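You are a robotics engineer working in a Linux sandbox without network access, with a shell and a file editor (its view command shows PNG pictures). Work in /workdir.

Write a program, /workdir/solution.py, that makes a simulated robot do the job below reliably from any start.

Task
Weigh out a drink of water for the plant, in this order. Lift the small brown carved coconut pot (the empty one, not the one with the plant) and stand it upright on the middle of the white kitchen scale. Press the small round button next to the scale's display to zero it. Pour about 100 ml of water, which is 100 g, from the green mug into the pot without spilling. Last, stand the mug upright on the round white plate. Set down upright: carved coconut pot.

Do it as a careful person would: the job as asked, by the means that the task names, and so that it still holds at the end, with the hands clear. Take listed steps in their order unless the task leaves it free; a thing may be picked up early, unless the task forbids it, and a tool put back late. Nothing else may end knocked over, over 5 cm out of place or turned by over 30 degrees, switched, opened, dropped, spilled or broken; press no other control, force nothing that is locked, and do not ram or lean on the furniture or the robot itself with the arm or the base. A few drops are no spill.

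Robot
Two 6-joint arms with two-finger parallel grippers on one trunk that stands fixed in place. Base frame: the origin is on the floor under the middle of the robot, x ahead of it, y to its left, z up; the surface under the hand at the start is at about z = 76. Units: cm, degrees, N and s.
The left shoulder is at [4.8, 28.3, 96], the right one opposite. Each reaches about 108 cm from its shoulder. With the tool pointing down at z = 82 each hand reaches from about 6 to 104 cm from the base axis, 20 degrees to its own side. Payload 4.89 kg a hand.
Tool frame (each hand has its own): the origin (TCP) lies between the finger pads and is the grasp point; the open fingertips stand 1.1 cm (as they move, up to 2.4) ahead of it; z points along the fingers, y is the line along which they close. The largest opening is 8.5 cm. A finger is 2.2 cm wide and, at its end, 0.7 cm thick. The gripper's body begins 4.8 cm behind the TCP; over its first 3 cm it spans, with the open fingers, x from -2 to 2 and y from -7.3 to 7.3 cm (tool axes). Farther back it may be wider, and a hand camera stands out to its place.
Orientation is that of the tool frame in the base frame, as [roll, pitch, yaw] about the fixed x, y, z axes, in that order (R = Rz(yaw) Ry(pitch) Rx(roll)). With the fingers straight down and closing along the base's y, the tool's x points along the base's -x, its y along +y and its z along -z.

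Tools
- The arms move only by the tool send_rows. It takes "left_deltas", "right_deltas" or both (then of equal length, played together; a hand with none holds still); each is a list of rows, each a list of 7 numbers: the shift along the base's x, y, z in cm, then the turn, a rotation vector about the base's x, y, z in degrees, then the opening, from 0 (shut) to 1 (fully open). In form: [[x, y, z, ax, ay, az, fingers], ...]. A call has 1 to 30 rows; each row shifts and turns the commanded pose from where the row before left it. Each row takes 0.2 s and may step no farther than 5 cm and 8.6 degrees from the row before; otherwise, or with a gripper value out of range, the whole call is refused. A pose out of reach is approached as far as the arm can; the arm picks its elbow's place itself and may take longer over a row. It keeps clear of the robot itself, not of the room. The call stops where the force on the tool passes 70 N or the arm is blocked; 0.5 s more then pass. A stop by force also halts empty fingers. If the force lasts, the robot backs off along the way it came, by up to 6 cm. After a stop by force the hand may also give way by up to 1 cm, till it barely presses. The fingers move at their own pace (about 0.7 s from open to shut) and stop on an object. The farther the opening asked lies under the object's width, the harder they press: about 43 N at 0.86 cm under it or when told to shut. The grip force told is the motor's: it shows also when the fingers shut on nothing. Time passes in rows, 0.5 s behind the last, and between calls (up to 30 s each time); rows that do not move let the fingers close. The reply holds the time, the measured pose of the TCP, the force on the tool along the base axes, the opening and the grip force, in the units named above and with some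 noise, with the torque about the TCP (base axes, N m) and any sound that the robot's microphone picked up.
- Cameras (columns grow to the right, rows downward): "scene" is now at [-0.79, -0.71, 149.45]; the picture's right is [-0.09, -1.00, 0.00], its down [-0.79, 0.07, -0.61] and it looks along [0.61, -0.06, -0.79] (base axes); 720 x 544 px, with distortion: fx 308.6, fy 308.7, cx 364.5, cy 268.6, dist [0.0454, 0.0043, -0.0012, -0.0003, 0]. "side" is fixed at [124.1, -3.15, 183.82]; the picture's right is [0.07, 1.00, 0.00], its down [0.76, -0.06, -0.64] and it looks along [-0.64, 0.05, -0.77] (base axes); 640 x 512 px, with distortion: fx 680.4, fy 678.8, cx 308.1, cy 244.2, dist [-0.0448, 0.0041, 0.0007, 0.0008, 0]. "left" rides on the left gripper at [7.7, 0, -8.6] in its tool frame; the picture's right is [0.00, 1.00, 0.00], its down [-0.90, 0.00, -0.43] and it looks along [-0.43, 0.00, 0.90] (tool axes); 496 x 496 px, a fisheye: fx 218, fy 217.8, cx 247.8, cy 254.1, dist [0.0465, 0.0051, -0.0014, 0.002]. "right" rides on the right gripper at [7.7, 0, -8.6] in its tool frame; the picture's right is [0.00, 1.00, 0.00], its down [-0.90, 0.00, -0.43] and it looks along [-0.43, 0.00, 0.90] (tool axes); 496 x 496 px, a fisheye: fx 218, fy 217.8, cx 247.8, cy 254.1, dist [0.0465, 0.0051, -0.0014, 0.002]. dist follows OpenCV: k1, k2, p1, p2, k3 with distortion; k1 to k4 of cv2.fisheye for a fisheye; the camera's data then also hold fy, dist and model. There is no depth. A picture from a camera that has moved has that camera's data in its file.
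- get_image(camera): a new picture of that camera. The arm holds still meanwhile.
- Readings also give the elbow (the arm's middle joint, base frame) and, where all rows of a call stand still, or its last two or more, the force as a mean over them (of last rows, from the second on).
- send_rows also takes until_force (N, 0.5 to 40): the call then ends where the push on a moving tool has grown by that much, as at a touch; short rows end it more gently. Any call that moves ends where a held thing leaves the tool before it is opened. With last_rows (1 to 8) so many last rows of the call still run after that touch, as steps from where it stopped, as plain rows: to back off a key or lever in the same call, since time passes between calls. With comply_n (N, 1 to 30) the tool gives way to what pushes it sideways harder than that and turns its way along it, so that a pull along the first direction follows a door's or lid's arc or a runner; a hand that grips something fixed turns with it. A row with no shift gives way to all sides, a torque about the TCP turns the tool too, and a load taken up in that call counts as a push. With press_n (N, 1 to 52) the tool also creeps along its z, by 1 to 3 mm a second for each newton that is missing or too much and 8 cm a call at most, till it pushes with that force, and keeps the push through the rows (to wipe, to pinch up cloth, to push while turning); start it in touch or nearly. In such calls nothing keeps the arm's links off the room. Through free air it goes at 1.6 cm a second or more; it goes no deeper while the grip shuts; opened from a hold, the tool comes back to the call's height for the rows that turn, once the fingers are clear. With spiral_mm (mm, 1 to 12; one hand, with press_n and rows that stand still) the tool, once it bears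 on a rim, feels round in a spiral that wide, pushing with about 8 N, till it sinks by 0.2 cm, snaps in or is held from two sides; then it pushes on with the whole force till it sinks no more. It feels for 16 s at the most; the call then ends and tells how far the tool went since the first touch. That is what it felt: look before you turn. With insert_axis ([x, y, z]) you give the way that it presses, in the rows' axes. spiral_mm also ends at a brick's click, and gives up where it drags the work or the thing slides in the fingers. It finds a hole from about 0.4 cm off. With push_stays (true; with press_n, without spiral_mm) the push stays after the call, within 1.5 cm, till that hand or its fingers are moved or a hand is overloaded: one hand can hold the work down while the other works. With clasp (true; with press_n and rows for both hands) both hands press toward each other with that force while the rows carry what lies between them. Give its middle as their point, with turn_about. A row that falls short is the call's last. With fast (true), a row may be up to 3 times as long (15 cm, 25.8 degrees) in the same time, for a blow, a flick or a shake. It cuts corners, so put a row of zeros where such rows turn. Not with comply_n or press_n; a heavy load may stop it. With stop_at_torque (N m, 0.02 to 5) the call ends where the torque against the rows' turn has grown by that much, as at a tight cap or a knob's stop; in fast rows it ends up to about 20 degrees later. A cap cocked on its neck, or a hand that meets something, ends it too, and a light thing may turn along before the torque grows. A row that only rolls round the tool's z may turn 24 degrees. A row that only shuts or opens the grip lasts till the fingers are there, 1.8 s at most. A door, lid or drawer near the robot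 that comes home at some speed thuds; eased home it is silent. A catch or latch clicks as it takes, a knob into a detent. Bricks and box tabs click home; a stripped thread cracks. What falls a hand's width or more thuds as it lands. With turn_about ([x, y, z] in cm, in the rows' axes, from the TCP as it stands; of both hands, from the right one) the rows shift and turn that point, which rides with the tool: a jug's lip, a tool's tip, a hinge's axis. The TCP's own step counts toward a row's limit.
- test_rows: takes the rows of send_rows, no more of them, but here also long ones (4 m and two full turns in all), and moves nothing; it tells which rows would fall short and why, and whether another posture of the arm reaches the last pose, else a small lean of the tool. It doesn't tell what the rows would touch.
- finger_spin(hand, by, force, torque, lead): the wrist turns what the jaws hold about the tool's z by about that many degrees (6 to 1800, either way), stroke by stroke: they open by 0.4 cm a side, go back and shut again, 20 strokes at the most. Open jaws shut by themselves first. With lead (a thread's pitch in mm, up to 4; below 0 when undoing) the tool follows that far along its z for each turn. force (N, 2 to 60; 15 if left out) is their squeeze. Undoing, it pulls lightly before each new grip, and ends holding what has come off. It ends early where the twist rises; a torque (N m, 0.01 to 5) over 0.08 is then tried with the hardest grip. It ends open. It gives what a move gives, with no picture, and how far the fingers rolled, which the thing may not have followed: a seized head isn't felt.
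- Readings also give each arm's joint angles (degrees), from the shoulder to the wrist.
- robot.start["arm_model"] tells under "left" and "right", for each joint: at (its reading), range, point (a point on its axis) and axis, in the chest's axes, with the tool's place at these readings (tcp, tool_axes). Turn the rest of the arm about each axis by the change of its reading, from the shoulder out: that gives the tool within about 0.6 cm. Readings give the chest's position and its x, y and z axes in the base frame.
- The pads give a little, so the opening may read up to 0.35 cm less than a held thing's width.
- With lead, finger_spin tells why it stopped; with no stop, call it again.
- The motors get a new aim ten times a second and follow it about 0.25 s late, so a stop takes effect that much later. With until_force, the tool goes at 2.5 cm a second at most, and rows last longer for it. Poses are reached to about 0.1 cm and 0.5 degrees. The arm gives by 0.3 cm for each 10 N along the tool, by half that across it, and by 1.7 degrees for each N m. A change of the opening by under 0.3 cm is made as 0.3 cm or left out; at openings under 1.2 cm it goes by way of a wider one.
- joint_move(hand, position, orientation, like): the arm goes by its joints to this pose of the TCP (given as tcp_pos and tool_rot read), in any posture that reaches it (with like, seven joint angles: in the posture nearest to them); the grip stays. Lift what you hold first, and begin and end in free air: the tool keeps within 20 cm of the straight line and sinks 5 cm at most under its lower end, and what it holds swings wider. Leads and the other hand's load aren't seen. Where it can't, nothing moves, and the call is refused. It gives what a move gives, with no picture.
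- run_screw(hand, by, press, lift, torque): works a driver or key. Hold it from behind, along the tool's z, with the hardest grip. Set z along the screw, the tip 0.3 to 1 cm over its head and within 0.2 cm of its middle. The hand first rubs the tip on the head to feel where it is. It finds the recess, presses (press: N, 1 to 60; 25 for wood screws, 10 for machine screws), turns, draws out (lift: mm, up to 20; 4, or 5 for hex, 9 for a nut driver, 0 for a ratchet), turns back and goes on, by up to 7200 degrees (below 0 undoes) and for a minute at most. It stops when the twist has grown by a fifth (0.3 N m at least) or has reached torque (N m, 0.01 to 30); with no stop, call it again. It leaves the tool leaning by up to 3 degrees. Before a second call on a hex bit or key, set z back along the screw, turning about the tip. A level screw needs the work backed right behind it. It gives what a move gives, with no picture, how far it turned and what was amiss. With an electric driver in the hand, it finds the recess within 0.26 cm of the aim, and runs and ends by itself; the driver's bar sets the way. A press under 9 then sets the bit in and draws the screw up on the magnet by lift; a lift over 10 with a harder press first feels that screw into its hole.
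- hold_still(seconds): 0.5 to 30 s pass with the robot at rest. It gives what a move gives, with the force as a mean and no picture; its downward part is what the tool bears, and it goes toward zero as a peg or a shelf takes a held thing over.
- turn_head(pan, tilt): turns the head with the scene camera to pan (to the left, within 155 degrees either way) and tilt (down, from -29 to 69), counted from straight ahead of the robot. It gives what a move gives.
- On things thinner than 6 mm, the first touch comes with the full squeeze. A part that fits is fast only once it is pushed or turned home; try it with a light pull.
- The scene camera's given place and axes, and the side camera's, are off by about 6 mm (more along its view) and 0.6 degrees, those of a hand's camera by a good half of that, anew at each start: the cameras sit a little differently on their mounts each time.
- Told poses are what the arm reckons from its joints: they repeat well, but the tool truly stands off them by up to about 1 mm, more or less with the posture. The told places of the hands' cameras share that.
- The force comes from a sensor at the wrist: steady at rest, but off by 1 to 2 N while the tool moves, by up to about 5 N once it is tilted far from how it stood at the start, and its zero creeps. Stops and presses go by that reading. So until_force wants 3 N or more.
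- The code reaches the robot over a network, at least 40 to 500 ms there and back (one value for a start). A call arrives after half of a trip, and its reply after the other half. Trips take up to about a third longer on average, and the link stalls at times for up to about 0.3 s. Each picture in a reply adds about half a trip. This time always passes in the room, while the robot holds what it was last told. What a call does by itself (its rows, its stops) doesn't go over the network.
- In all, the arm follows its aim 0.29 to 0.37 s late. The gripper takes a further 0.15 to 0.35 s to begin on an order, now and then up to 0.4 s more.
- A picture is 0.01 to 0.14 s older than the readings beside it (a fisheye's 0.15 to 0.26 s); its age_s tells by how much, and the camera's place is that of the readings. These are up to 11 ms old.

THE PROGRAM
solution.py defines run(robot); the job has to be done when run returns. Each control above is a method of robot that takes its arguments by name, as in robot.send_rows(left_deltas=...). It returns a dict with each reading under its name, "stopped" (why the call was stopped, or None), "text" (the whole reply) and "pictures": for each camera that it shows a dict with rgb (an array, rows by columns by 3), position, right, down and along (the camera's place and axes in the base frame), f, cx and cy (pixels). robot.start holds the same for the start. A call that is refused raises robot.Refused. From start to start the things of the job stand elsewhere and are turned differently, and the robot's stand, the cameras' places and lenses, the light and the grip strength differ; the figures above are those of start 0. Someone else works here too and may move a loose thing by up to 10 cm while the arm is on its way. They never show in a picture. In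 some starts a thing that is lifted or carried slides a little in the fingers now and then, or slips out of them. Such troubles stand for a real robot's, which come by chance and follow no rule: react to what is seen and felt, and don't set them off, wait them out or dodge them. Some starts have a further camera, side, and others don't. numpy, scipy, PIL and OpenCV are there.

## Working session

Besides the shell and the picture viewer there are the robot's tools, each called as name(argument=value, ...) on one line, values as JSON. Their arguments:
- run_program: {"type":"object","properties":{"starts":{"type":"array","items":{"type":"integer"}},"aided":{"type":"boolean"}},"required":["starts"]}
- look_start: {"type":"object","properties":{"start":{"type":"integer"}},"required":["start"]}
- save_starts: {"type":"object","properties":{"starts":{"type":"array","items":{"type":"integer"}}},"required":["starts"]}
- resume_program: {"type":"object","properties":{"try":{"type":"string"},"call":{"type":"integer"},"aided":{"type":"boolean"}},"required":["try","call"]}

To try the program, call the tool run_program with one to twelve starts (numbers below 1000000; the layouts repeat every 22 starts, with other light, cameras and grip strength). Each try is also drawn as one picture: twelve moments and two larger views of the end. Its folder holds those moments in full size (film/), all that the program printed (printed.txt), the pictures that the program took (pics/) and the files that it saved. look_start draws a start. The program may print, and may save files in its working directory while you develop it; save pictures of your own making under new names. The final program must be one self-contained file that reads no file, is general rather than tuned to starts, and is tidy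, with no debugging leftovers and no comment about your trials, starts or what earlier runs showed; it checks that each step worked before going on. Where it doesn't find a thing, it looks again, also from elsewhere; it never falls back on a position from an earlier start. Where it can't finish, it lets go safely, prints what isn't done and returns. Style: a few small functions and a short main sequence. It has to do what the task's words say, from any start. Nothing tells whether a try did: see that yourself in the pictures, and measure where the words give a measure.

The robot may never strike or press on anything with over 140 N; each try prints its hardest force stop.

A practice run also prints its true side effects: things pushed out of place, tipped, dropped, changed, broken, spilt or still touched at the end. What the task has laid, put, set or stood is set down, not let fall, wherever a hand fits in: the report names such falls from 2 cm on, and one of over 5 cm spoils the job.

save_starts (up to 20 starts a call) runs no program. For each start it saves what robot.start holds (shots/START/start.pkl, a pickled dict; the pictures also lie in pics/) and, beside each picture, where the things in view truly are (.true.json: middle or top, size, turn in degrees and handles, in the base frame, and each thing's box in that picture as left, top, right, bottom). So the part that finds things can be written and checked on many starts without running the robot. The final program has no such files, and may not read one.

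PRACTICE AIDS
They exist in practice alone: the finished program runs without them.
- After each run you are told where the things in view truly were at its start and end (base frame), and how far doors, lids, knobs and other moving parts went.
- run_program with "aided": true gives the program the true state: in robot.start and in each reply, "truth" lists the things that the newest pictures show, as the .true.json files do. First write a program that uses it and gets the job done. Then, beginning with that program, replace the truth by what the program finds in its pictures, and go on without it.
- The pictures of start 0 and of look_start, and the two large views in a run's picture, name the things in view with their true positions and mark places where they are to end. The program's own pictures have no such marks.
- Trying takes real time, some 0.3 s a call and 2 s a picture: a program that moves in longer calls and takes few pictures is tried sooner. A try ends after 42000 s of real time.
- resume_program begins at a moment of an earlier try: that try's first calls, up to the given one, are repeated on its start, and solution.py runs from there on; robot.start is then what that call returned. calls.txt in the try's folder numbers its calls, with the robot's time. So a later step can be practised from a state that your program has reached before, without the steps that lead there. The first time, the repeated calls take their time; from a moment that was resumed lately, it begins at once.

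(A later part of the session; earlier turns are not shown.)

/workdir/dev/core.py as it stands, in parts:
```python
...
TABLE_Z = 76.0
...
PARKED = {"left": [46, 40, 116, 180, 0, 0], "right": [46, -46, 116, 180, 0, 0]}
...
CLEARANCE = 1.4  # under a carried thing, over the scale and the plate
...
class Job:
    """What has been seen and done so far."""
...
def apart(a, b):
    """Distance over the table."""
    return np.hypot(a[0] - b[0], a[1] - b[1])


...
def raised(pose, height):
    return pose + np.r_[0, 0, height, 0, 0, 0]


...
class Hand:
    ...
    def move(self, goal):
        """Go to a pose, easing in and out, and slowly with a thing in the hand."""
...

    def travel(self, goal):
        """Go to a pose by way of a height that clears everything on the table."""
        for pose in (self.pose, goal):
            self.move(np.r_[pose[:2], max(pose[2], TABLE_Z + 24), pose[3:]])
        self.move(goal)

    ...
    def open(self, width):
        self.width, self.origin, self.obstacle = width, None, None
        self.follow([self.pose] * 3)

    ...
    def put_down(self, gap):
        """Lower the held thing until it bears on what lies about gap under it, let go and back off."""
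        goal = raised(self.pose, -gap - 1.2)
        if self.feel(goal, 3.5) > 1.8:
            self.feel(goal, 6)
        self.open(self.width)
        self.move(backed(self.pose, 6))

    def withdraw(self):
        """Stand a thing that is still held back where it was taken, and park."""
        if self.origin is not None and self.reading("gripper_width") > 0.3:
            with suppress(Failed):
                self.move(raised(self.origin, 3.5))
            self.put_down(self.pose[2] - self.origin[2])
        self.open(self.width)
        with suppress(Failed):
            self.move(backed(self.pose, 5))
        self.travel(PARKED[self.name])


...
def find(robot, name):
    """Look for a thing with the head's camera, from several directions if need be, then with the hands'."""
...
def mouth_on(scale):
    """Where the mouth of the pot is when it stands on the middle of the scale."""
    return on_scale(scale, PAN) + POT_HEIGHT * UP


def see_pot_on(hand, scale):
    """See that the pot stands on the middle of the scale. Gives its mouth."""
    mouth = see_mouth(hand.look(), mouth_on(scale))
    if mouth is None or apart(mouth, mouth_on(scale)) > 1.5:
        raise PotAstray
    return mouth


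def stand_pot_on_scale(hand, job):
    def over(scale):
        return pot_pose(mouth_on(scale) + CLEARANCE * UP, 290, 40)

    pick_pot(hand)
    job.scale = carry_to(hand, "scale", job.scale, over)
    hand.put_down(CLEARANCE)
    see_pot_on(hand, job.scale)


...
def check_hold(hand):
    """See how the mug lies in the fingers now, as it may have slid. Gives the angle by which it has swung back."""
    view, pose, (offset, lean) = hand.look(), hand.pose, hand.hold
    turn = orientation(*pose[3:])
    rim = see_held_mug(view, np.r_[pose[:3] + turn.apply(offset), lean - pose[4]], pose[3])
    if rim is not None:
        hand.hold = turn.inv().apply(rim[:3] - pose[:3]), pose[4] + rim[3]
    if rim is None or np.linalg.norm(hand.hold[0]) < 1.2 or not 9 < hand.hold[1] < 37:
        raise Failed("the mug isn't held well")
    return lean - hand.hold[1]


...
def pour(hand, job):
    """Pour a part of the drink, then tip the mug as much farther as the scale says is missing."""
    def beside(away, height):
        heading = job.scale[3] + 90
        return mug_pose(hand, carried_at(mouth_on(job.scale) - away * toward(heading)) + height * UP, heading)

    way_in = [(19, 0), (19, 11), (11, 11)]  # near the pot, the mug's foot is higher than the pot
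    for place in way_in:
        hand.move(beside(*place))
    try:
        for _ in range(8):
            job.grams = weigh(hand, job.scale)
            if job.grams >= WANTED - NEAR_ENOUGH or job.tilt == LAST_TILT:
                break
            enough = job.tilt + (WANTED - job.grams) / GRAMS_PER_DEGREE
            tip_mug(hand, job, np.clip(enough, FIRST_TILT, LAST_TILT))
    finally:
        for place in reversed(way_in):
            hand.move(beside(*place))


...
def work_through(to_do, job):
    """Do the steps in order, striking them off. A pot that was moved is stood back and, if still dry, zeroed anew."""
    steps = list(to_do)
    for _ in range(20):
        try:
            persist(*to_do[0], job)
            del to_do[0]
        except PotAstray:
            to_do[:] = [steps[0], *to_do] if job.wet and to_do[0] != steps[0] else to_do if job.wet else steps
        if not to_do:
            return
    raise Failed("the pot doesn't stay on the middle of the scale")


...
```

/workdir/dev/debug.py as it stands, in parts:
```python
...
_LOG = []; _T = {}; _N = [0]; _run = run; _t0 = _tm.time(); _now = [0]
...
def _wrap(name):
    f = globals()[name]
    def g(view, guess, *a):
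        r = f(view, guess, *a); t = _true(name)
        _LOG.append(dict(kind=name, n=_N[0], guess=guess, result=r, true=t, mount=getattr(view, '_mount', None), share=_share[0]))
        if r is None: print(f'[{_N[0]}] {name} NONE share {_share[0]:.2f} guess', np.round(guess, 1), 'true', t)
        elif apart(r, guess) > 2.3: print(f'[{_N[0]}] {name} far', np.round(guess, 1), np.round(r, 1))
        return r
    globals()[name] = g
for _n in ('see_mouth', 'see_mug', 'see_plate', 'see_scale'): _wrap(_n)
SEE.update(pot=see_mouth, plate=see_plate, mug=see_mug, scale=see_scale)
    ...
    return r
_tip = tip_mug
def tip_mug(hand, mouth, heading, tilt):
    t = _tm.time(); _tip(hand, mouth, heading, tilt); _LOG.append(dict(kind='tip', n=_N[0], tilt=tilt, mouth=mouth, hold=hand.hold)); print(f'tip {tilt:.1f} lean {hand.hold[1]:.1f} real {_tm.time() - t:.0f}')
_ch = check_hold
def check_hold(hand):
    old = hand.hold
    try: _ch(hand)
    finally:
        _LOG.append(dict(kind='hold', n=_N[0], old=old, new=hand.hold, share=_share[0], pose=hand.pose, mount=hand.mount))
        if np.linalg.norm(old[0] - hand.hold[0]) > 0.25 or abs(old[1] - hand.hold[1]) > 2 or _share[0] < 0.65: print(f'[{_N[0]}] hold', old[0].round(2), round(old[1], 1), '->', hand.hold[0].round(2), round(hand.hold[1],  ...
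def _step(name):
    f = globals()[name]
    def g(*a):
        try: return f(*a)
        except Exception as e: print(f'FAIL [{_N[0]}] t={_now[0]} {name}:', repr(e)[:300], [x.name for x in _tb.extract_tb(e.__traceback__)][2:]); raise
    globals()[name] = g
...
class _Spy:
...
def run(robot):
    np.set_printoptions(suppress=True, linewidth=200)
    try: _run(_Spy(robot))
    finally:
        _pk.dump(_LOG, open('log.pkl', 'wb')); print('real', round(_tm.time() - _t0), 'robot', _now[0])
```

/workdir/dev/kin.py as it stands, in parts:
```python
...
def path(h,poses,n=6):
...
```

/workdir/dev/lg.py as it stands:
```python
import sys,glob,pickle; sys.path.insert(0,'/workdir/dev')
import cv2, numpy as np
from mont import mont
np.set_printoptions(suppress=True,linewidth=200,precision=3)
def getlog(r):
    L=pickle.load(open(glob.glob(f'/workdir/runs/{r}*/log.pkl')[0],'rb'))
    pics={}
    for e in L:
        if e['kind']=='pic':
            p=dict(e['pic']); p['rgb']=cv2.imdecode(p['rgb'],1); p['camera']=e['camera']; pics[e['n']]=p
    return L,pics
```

```bash
cd /workdir/dev; python - <<'EOF'
s=open('core.py').read()
def rep(a,b):
    global s
    assert s.count(a)==1,(s.count(a),a)
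    s=s.replace(a,b)
rep('''            to_do[:] = [steps[0], *to_do] if job.wet and to_do[0] != steps[0] else to_do if job.wet else steps
''','''            to_do[:] = [step for step in steps if step in to_do or step == steps[0] or not job.wet]
''')
open('core.py','w').write(s)
s=open('debug.py').read()
i=s.index('_tip = tip_mug'); j=s.index('_ch = check_hold')
s=s[:i]+'''_tip = tip_mug
def tip_mug(hand, job, tilt):
    _tip(hand, job, tilt); _LOG.append(dict(kind='tip', n=_N[0], tilt=tilt, hold=hand.hold)); print(f'tip {tilt:.1f} -> {job.tilt:.1f} lean {hand.hold[1]:.1f}')
'''+s[j:]
rep('try: _ch(hand)','try: return _ch(hand)')
rep("""    globals()[name] = g
for _n in ('calibrate', 'stand_pot_on_scale', 'zero_scale', 'weigh_out_water'): _step(_n)""","""    g.__name__ = name; globals()[name] = g
for _n in ('calibrate', 'stand_pot_on_scale', 'zero_scale', 'pour_and_stand_mug_on_plate', 'check_pot'): _step(_n)""")
rep("""    try: _run(_Spy(robot))
""","""    try:
        spy = _Spy(robot); _run(spy); spy.get_image(camera='scene')
""")
open('debug.py','w').write(s)
EOF
cat core.py debug.py > ../solution.py; python -c "
import sys; sys.path.insert(0,'/workdir'); import solution"; awk 'length>120' core.py
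```

```text
    """Points on a circle that is tipped toward the heading, up to span each side of it, and their outward directions."""
    values = guess + np.pad(shifts[np.clip(outside - inside, -step, 3 * step).mean(1).argmax(), 0, :2], (0, len(guess) - 2))
    for camera, pan, tilt in [("scene", -5, 55), ("scene", 15, 48), ("scene", -25, 62), ("left", 0, 0), ("right", 0, 0)]:
        print(f"The scale shows {job.grams} g." if abs(job.grams - WANTED) <= 10 else f"Not done: {job.grams} g were poured.")
```

run_program(starts=[57,61,65,56])

```text
start 57: the program ran to its end; ended at 321 s after 201 calls; force stops 0; side effects: none; picture: runs/018_start57/film.png
truly, at the start (base frame, cm): carved coconut bowl middle [63.8, 15.2, 82.3], turned 180.0 degrees; kitchen scale pan top [66.8, -10.0, 77.8], turned -90.0 degrees; kitchen scale tare button middle [56.4, -15.5, 77.9], slid to -0.0 (shut 0.0, open 0.2); mug middle [44.9, 0.0, 80.3], turned 44.0 degrees; dessert plate middle [39.0, -21.2, 77.0], turned -178.0 degrees; jade plant middle [61.0, 27.5, 85.4], turned 180.0 degrees; kitchen scale middle [65.0, -10.0, 76.9], turned -90.0 degrees; glass table mat middle [70.0, 22.3, 76.2], turned 180.0 degrees
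truly, at the end (base frame, cm): carved coconut bowl middle [66.8, -9.9, 83.7], turned -169.0 degrees; kitchen scale pan top [66.8, -10.0, 77.8], turned -90.0 degrees; kitchen scale tare button middle [56.4, -15.5, 77.9], slid to -0.0 (shut 0.0, open 0.2); mug middle [40.3, -21.7, 81.1], turned -23.0 degrees; dessert plate middle [39.0, -21.2, 77.0], turned -178.0 degrees; jade plant middle [61.0, 27.5, 85.4], turned 180.0 degrees
truly, parts that move: kitchen scale tare button slides from 0 (shut) to 2 (open) mm: -0 at the start, -0 to 1.4 on the way, -0 at the end
weigh [0, 0]
weigh [0, 0]
tip 60.0 -> 60.0 lean 25.7
weigh [62, 62]
tip 67.8 -> 67.8 lean 25.5
weigh [98, 98]
The scale shows 98 g.
real 795 robot 320.2

start 61: the program ran to its end; ended at 338 s after 206 calls; force stops 0; side effects: none; picture: runs/018_start61/film.png
truly, at the start (base frame, cm): carved coconut bowl middle [63.8, 10.2, 82.3], turned 180.0 degrees; kitchen scale pan top [66.8, -15.0, 77.8], turned -90.0 degrees; kitchen scale tare button middle [56.4, -20.5, 77.9], slid to -0.0 (shut 0.0, open 0.2); mug middle [35.4, -8.7, 80.3], turned 3.0 degrees; dessert plate middle [35.0, -30.7, 77.0], turned -137.0 degrees; jade plant middle [61.0, 22.5, 85.4], turned 180.0 degrees
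truly, at the end (base frame, cm): carved coconut bowl middle [66.9, -14.7, 83.7], turned -175.0 degrees; kitchen scale pan top [66.8, -15.0, 77.8], turned -90.0 degrees; kitchen scale tare button middle [56.4, -20.5, 77.9], slid to -0.0 (shut 0.0, open 0.2); mug middle [35.8, -32.0, 81.1], turned -60.0 degrees; dessert plate middle [35.0, -30.7, 77.0], turned -137.0 degrees; jade plant middle [61.0, 22.5, 85.4], turned 180.0 degrees
truly, parts that move: kitchen scale tare button slides from 0 (shut) to 2 (open) mm: -0 at the start, -0 to 1.6 on the way, -0 at the end
weigh [0, 0]
weigh [0, 0]
tip 60.0 -> 60.0 lean 25.9
weigh [57, 57]
[45] hold [ 1.44  0.1  -2.34] 25.9 -> [ 1.16  0.06 -2.22] 22.4 share 0.81
tip 68.9 -> 65.3 lean 22.4
weigh [101, 101]
The scale shows 101 g.
real 837 robot 337.6

start 65: the program ran to its end; ended at 330 s after 228 calls; force stops 0; side effects: none; picture: runs/018_start65/film.png
truly, at the start (base frame, cm): carved coconut bowl middle [63.8, 10.2, 82.3], turned -180.0 degrees; kitchen scale pan top [66.8, -15.0, 77.8], turned -90.0 degrees; kitchen scale tare button middle [56.4, -20.5, 77.9], slid to -0.0 (shut 0.0, open 0.2); mug middle [38.1, 1.8, 80.3], turned -118.0 degrees; dessert plate middle [58.4, -39.2, 77.0], turned 62.0 degrees; jade plant middle [61.0, 22.5, 85.4], turned -180.0 degrees
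truly, at the end (base frame, cm): carved coconut bowl middle [67.1, -15.3, 83.7], turned -154.0 degrees; kitchen scale pan top [66.8, -15.0, 77.8], turned -90.0 degrees; kitchen scale tare button middle [56.4, -20.5, 77.9], slid to -0.0 (shut 0.0, open 0.2); mug middle [58.3, -40.6, 81.1], turned -97.0 degrees; dessert plate middle [58.4, -39.2, 77.0], turned 62.0 degrees; jade plant middle [61.0, 22.5, 85.4], turned -180.0 degrees
truly, parts that move: kitchen scale tare button slides from 0 (shut) to 2 (open) mm: -0 at the start, -0 to 1.5 on the way, -0 at the end
[19] see_mouth NONE share 0.40 guess [63.7  9.9 88.5] true None
FAIL [19] t=91.9 stand_pot_on_scale: NotThere("the pot can't be made out from near by") ['pick_pot', 'settle_over']
weigh [0, 0]
weigh [0, 0]
tip 60.0 -> 60.0 lean 26.2
weigh [60, 60]
tip 68.2 -> 68.2 lean 25.9
weigh [99, 99]
The scale shows 99 g.
real 812 robot 329.6

start 56: the program ran to its end; ended at 465 s after 245 calls; force stops 0; side effects: none; picture: runs/018_start56/film.png
truly, at the start (base frame, cm): carved coconut bowl middle [63.8, 15.2, 82.3], turned 180.0 degrees; kitchen scale pan top [66.8, -10.0, 77.8], turned -90.0 degrees; kitchen scale tare button middle [56.4, -15.5, 77.9], slid to -0.0 (shut 0.0, open 0.2); mug middle [30.8, -3.6, 80.3], turned 177.0 degrees; dessert plate middle [54.0, -37.9, 77.0], turned 55.0 degrees; jade plant middle [61.0, 27.5, 85.4], turned 180.0 degrees; glass table mat middle [70.0, 22.3, 76.2], turned 180.0 degrees; lighter middle [73.6, 23.5, 76.9], turned -138.0 degrees; kitchen scale middle [65.0, -10.0, 76.9], turned -90.0 degrees
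truly, at the end (base frame, cm): carved coconut bowl middle [66.8, -9.3, 83.7], turned -176.0 degrees; kitchen scale pan top [66.8, -10.0, 77.8], turned -90.0 degrees; kitchen scale tare button middle [56.4, -15.5, 77.9], slid to -0.0 (shut 0.0, open 0.2); mug middle [55.4, -38.5, 81.1], turned -24.0 degrees; dessert plate middle [54.0, -37.9, 77.0], turned 55.0 degrees; jade plant middle [61.0, 27.5, 85.4], turned 180.0 degrees
truly, parts that move: kitchen scale tare button slides from 0 (shut) to 2 (open) mm: -0 at the start, -0 to 1.6 on the way, -0 at the end
weigh [0, 0]
[32] hold [ 1.06  0.04 -2.35] 24.1 -> [ 1.06  0.04 -2.35] 24.1 share 0.32
FAIL [32] t=256.5 pour_and_stand_mug_on_plate: Failed("the mug isn't held well") ['pick_mug', 'check_hold', 'check_hold']
weigh [0, 0]
[43] hold [ 1.06  0.06 -2.57] 24.1 -> [ 0.65  0.02 -2.54] 20.8 share 0.78
[46] hold [ 0.65  0.02 -2.54] 20.8 -> [ 0.47  0.05 -2.51] 17.4 share 0.77
tip 60.0 -> 56.7 lean 17.4
weigh [46, 46]
tip 67.8 -> 67.8 lean 17.3
weigh [102, 102]
[55] hold [ 0.48  0.05 -2.51] 17.3 -> [ 0.25  0.02 -2.35] 15.0 share 0.77
The scale shows 102 g.
real 1020 robot 464.0
```

```bash
cd /workdir/dev; cat mont.py; python - <<'EOF'
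from lg import *
from PIL import Image
L,P=getlog('018_start56')
ims=[P[n]['rgb'] for n in (31,32,33,34,38,39)]
ims=[cv2.resize(i,(496,496)) if i.shape[0]!=496 else i for i in ims]
Image.fromarray(np.vstack([np.hstack(ims[:3]),np.hstack(ims[3:])])).save('m1.png')
for e in L:
    if e['kind']=='call' and e['n'] in (30,31,32) and e['call']!='test_rows':
        print(e['n'],e['call'],' ; '.join(l[:200] for l in e['text'].split('\n') if not l.startswith(('left','chest','head','right_joint','right_elbow','right joints'))))
EOF
```

```text
import sys, cv2, numpy as np
def mont(ims, cols, out):
    h=max(i.shape[0] for i in ims); w=max(i.shape[1] for i in ims)
    rows=(len(ims)+cols-1)//cols
    M=np.zeros((rows*h,cols*w,3),np.uint8)
    for k,i in enumerate(ims):
        if i.ndim==2: i=np.dstack([i]*3)
        M[k//cols*h:k//cols*h+i.shape[0],k%cols*w:k%cols*w+i.shape[1]]=i
    cv2.imwrite(out,M)
30 send_rows time: 241.2 ; right_tcp_pos: [30.33, -2.07, 87.18] ; right_tool_rot: [-180.0, -24.9, -39.2] ; right_contact_force: [-1.5, 0.8, -1.2] ; right_moment: [-0.17, -0.23, 0.02] ; right_gripper_width: 8.48 ; right_grasp_force: 0.1
30 send_rows time: 247.6 ; right_tcp_pos: [32.26, -3.78, 81.91] ; right_tool_rot: [180.0, -24.9, -38.7] ; right_contact_force: [-1.1, 1.4, -0.5] ; right_moment: [-0.23, -0.14, -0.03] ; right_gripper_width: 8.48 ; right_grasp_force: 0.1
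30 send_rows time: 250.4 ; right_tcp_pos: [32.29, -3.74, 81.97] ; right_tool_rot: [-179.8, -24.9, -38.8] ; right_contact_force: [-1.2, 0.6, -0.9] ; right_mean force: [-0.91, 1.06, -0.49] ; right_moment: [-0.24, -0.21, -0.02] ; right_gripper_width: 7.16 ; right_grasp_force: 32.6
30 hold_still time: 251.9 ; right_tcp_pos: [32.28, -3.74, 81.97] ; right_tool_rot: [-179.8, -24.9, -38.8] ; right_contact_force: [-1.1, 0.5, -1.1] ; right_mean force: [-1.13, 0.82, -0.58] ; right_moment: [-0.2, -0.28, -0.03] ; right_gripper_width: 7.16 ; right_grasp_force: 33.3
31 send_rows time: 255.1 ; right_tcp_pos: [32.32, -3.63, 85.27] ; right_tool_rot: [179.9, -24.5, -38.7] ; right_contact_force: [-1.1, 1.0, -5.3] ; right_moment: [-0.19, -0.18, -0.05] ; right_gripper_width: 7.2 ; right_grasp_force: 32.7
31 hold_still time: 256.5 ; right_tcp_pos: [32.32, -3.64, 85.26] ; right_tool_rot: [179.9, -24.6, -38.7] ; right_contact_force: [-1.1, 0.8, -5.8] ; right_mean force: [-1.18, 1.01, -5.77] ; right_moment: [-0.18, -0.21, -0.04] ; right_gripper_width: 7.2 ; right_grasp_force: 32.5
32 send_rows time: 259.9 ; right_tcp_pos: [32.32, -3.62, 83.89] ; right_tool_rot: [179.9, -24.5, -38.7] ; right_contact_force: [-0.8, 0.6, -4.2] ; right_moment: [-0.1, -0.09, 0.0] ; right_gripper_width: 7.2 ; right_grasp_force: 32.7 ; stopped in row 8 (right hand): the force on the tool changed by as much as was asked; the commanded pose now lies on the row's line, as far along as the tool got
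32 send_rows time: 261.3 ; right_tcp_pos: [32.32, -3.63, 83.89] ; right_tool_rot: [-180.0, -24.6, -38.7] ; right_contact_force: [-0.6, 1.5, -4.0] ; right_moment: [-0.16, -0.15, -0.02] ; right_gripper_width: 7.2 ; right_grasp_force: 32.7 ; stopped in row 3 (right hand): the force on the tool changed by as much as was asked; the commanded pose now lies on the row's line, as far along as the tool got
32 send_rows time: 263.6 ; right_tcp_pos: [32.32, -3.64, 83.89] ; right_tool_rot: [-180.0, -24.6, -38.7] ; right_contact_force: [-0.2, 1.0, -0.7] ; right_mean force: [-0.82, 0.85, -1.36] ; right_moment: [-0.21, -0.05, -0.05] ; right_gripper_width: 8.53 ; right_grasp_force: 0.0
32 send_rows time: 265.6 ; right_tcp_pos: [30.38, -2.04, 89.34] ; right_tool_rot: [-180.0, -24.6, -38.7] ; right_contact_force: [-1.6, 0.3, -0.8] ; right_moment: [-0.08, -0.23, 0.02] ; right_gripper_width: 8.53 ; right_grasp_force: 0.0
32 send_rows time: 267.3 ; right_tcp_pos: [30.38, -2.06, 89.32] ; right_tool_rot: [180.0, -24.5, -38.7] ; right_contact_force: [-1.7, 0.1, -0.6] ; right_mean force: [-1.67, 0.17, -0.64] ; right_moment: [-0.04, -0.23, 0.04] ; right_gripper_width: 8.53 ; right_grasp_force: 0.1
32 send_rows time: 269.3 ; right_tcp_pos: [28.73, -0.85, 93.86] ; right_tool_rot: [180.0, -24.6, -38.7] ; right_contact_force: [0.0, 1.0, -1.0] ; right_moment: [-0.19, -0.04, -0.08] ; right_gripper_width: 8.53 ; right_grasp_force: 0.0
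32 send_rows time: 271.4 ; right_tcp_pos: [28.73, -0.76, 100.04] ; right_tool_rot: [-180.0, -24.5, -38.7] ; right_contact_force: [-1.4, 0.5, -1.3] ; right_moment: [-0.14, -0.24, 0.01] ; right_gripper_width: 8.53 ; right_grasp_force: 0.0
32 send_rows time: 277.0 ; right_tcp_pos: [45.95, -46.04, 116.06] ; right_tool_rot: [-179.9, 0.2, 179.9] ; right_contact_force: [0.0, 0.5, -0.2] ; right_moment: [-0.1, 0.0, 0.01] ; right_gripper_width: 8.53 ; right_grasp_force: 0.0
32 send_rows time: 280.7 ; right_tcp_pos: [71.87, -10.01, 100.71] ; right_tool_rot: [-179.8, 0.0, -180.0] ; right_contact_force: [0.6, 1.0, -1.2] ; right_moment: [-0.15, 0.08, 0.01] ; right_gripper_width: 8.53 ; right_grasp_force: 0.0
32 hold_still time: 282.1 ; right_tcp_pos: [71.87, -10.02, 100.71] ; right_tool_rot: [-179.9, 0.1, -180.0] ; right_contact_force: [0.2, 0.7, -1.2] ; right_mean force: [-0.03, 0.89, -0.89] ; right_moment: [-0.12, 0.03, 0.01] ; right_gripper_width: 8.53 ; right_grasp_force: 0.0
```

View /workdir/dev/m1.png

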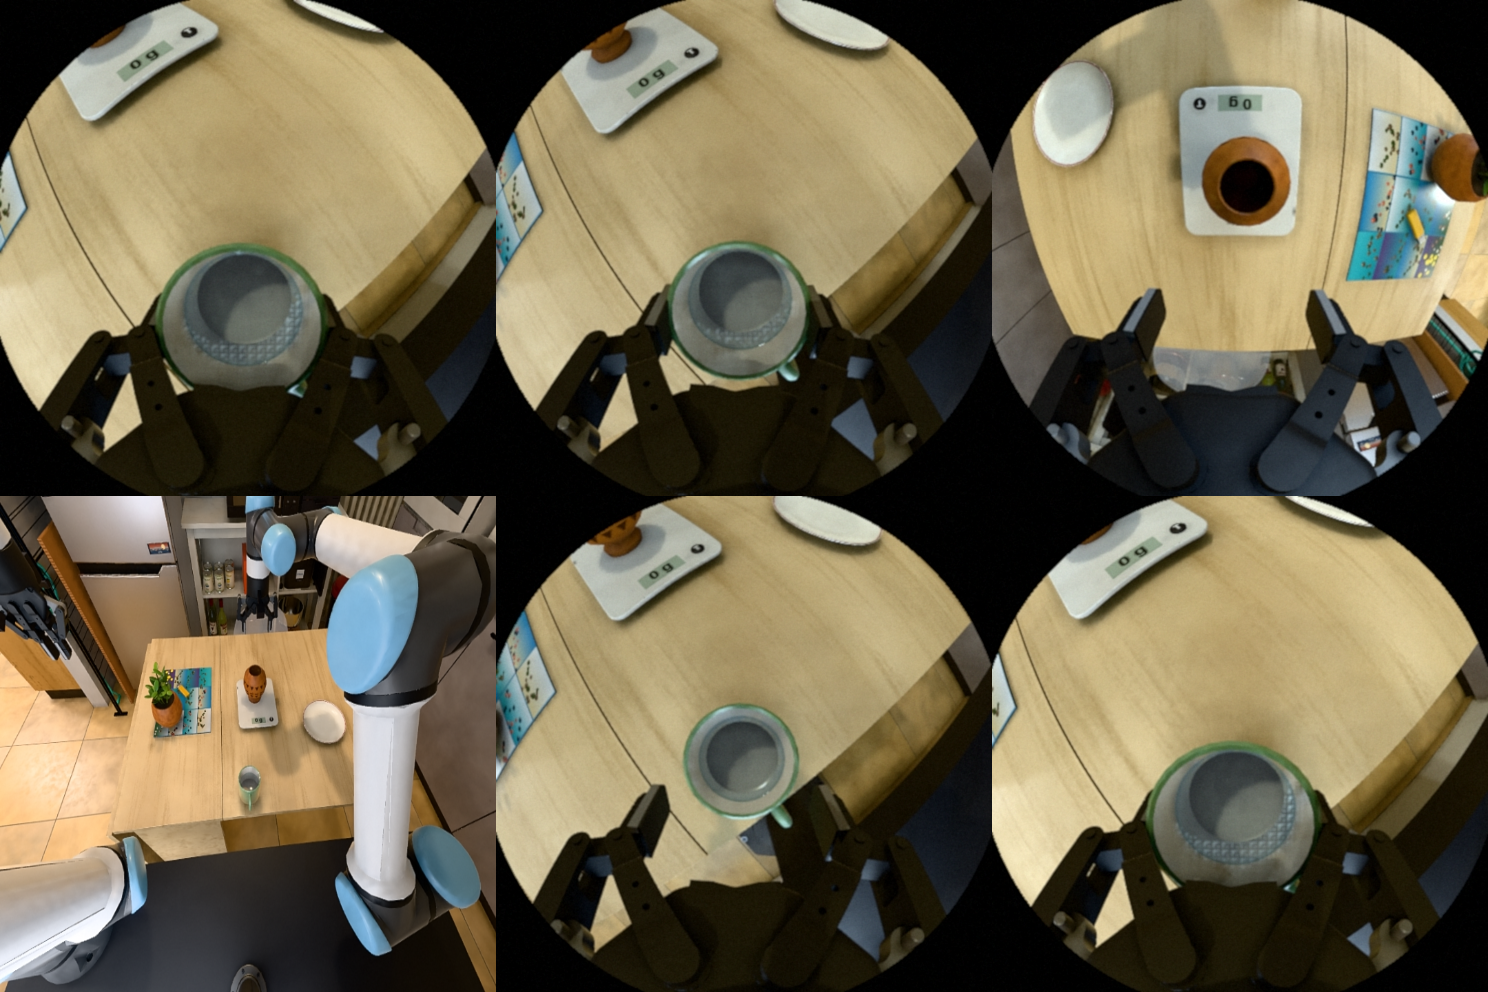

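```bash
cd /workdir/dev; python - <<'EOF'
s=open('core.py').read()
def rep(a,b):
    global s
    assert s.count(a)==1,(s.count(a),a)
    s=s.replace(a,b)
rep('''            with suppress(Failed):
                self.move(raised(self.origin, 3.5))
            self.put_down''','''            if apart(self.pose, self.origin) > 1:
                with suppress(Failed):
                    self.travel(raised(self.origin, 6), self.origin[2] + 6)
            self.put_down''')
rep('''    def travel(self, goal):
        """Go to a pose by way of a height that clears everything on the table."""
        for pose in (self.pose, goal):
            self.move(np.r_[pose[:2], max(pose[2], TABLE_Z + 24), pose[3:]])
''','''    def travel(self, goal, height=TABLE_Z + 24):
        """Go to a pose by way of a height that clears what is on the table."""
        for pose in (self.pose, goal):
            self.move(np.r_[pose[:2], max(pose[2], height), pose[3:]])
''')
rep('''        hand.hold = turn.inv().apply(rim[:3] - pose[:3]), pose[4] + rim[3]
''','''        hand.hold = turn.inv().apply(rim[:3] - pose[:3]), pose[4] + rim[3]
        hand.origin[4] = hand.hold[1]
''')
rep('''    way_in = [(19, 0), (19, 11), (11, 11)]  # near the pot, the mug's foot is higher than the pot
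    for place in way_in:
        hand.move(beside(*place))
''','''    for place in [(19, 0), (19, 11), (11, 11)]:  # near the pot, the mug's foot is higher than the pot
        hand.move(beside(*place))
''')
rep('''        for place in reversed(way_in):
            hand.move(beside(*place))
''','''        hand.move(beside(19, 11))
''')
open('core.py','w').write(s)
EOF
python - <<'EOF'
from lg import *
for s in (57,61,65,56):
    L,P=getlog(f'018_start{s}')
    sc=None; out=[]
    for e in L:
        if e['kind']=='see_scale' and e['result'] is not None: sc=e['result']
        if e['kind']=='see_mouth' and e['result'] is not None and e['result'][1]<0:
            a=np.radians(sc[3]); m=sc[:3]+[1.8*np.cos(a),1.8*np.sin(a),11.8]
            out.append('%d:%.1f,%.1f,%.1f/%.2f'%(e['n'],*(e['result']-m),e['share']))
    print(s,*out)
L,P=getlog('015_start57')
m={}
for e in L:
    if e['kind']=='look': m[e['hand']]=e['mount']
    if e['kind']=='see_scale' and e['result'] is not None: sc=e['result']
print(m,sc)
EOF
cat > drv1.py <<'EOF'

def _run(robot):
    left, right, job = Hand(robot, "left"), Hand(robot, "right"), Job()
    left.mount, right.mount = MOUNTS
    job.scale = np.array([65.0, -10.0, 77.8, 0.0]); job.plate = np.array([39.0, -21.2, 78.0, 0])
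    left.travel(PARKED["left"])
    steps = [(stand_pot_on_scale, left), (zero_scale, right), (pour_and_stand_mug_on_plate, right), (check_pot, right)]
    global check_pot, pick_pot
    _cp, _pp, first = check_pot, pick_pot, [True]
EOF
```

```text
57 20:0.1,0.1,0.2/0.83 21:0.3,0.2,0.3/1.00 25:-0.1,0.1,0.1/1.00 35:-0.0,0.0,0.0/1.00 36:-0.0,0.1,0.2/0.91 41:-0.0,-0.0,0.1/0.87 42:-0.0,0.3,0.3/0.93 51:-0.1,0.2,0.6/0.97
61 21:0.1,0.3,0.0/0.82 22:-0.0,0.6,0.1/1.00 26:0.1,0.3,-0.1/1.00 37:0.1,0.3,-0.0/1.00 38:0.1,0.3,0.1/0.94 43:0.1,0.3,0.1/0.93 44:0.1,0.4,0.2/0.92 53:-0.0,0.3,0.5/0.99
65 27:0.2,-0.5,0.2/0.80 28:0.4,-0.2,-0.3/1.00 32:0.4,-0.4,-0.4/1.00 43:0.4,-0.3,-0.3/0.99 44:0.4,-0.3,-0.1/0.89 49:0.3,-0.3,-0.2/0.92 50:0.3,-0.1,0.1/0.96 59:0.3,-0.2,0.2/1.00
56 21:-0.1,0.7,0.3/0.77 22:0.1,0.7,0.2/1.00 26:-0.0,0.8,-0.3/1.00 33:0.0,0.8,-0.3/1.00 44:-0.0,0.7,-0.2/1.00 45:-0.0,0.8,0.0/0.94 50:-0.0,0.8,-0.2/0.90 51:-0.0,1.0,0.1/0.90 60:-0.1,0.9,0.3/0.94
{'right': array([ 0.126, -0.124, -0.995,  0.148, -0.098,  0.297]), 'left': array([-0.126, -0.239, -0.406,  0.159, -0.352,  0.017])} [ 64.758 -10.104  77.599   0.128]
```

```bash
cd /workdir/dev; python - <<'EOF'
s=open('core.py').read()
def rep(a,b):
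    global s
    assert s.count(a)==1,(s.count(a),a)
    s=s.replace(a,b)
rep('def see_pot_on(hand, scale):','def see_pot_on(hand, scale, slack=2.0):')
rep('apart(mouth, mouth_on(scale)) > 1.5:','apart(mouth, mouth_on(scale)) > slack:')
rep('''    hand.put_down(CLEARANCE)
    see_pot_on(hand, job.scale)''','''    hand.put_down(CLEARANCE)
    see_pot_on(hand, job.scale, slack=1.2)''')
open('core.py','w').write(s)
EOF
cat > drv1.py <<'EOF'

def _run(robot):
    global check_pot, tip_mug
    left, right, job = Hand(robot, "left"), Hand(robot, "right"), Job()
    right.mount = np.array([ 0.126, -0.124, -0.995,  0.148, -0.098,  0.297]); left.mount = np.array([-0.126, -0.239, -0.406,  0.159, -0.352,  0.017])
    job.scale = np.array([64.758, -10.104, 77.599, 0.128]); job.plate = find(robot, "plate")
    left.travel(PARKED["left"])
    seen = set(); cp, tm = check_pot, tip_mug
    def first(key):
        new = key not in seen; seen.add(key); return new
    def stand(hand, job):
        if not first('stand'): print('re-standing'); stand_pot_on_scale(hand, job)
    def check_pot(hand, job):
        if not first('check'): cp(hand, job)
    def tip_mug(hand, job, tilt):
        if job.wet and first('fake'): print('fake astray'); raise PotAstray
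        tm(hand, job, tilt)
    work_through([(stand, left), (zero_scale, right), (pour_and_stand_mug_on_plate, right), (cp, right)], job)
    print(job.grams)
EOF
cat core.py debug.py drv1.py > ../solution.py
```

```text
(no output)
```

resume_program(try="015_start57", call=86)

```text
start 57: the program ran to its end; ended at 556 s after 257 calls; force stops 0; side effects: none; picture: runs/019_start57/film.png
truly, at the start (base frame, cm): carved coconut bowl middle [63.8, 15.2, 82.3], turned 180.0 degrees; kitchen scale pan top [66.8, -10.0, 77.8], turned -90.0 degrees; kitchen scale tare button middle [56.4, -15.5, 77.9], slid to -0.0 (shut 0.0, open 0.2); mug middle [44.9, 0.0, 80.3], turned 44.0 degrees; dessert plate middle [39.0, -21.2, 77.0], turned -178.0 degrees; jade plant middle [61.0, 27.5, 85.4], turned 180.0 degrees; kitchen scale middle [65.0, -10.0, 76.9], turned -90.0 degrees; glass table mat middle [70.0, 22.3, 76.2], turned 180.0 degrees
truly, at the end (base frame, cm): carved coconut bowl middle [66.7, -9.8, 83.7], turned -132.0 degrees; kitchen scale pan top [66.8, -10.0, 77.8], turned -90.0 degrees; kitchen scale tare button middle [56.4, -15.5, 77.9], slid to -0.0 (shut 0.0, open 0.2); mug middle [40.3, -21.7, 81.1], turned -23.0 degrees; dessert plate middle [39.0, -21.2, 77.0], turned -178.0 degrees; jade plant middle [61.0, 27.5, 85.4], turned 180.0 degrees
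truly, parts that move: kitchen scale tare button slides from 0 (shut) to 2 (open) mm: -0 at the start, -0 to 1.4 on the way, -0 at the end
FAIL [1] t=163.2 zero_scale: Failed("the way down to the button isn't free") []
[2] see_mouth NONE share 0.10 guess [ 66.6 -10.1  89.4] true None
FAIL [2] t=177.2 check_pot: PotAstray() ['see_pot_on']
FAIL [2] t=177.2 zero_scale: PotAstray() ['check_pot', 'g', 'check_pot', 'see_pot_on']
re-standing
weigh [0, 0]
weigh [0, 0]
tip 60.0 -> 60.0 lean 25.5
weigh [64, 64]
fake astray
FAIL [29] t=357.0 pour_and_stand_mug_on_plate: PotAstray() ['pour', 'tip_mug']
re-standing
weigh [64, 64]
tip 67.4 -> 67.4 lean 25.8
weigh [95, 95]
95
real 1197 robot 556.1
```

```bash
cd /workdir/dev; cat core.py debug.py > ../solution.py
```

```text
(no output)
```

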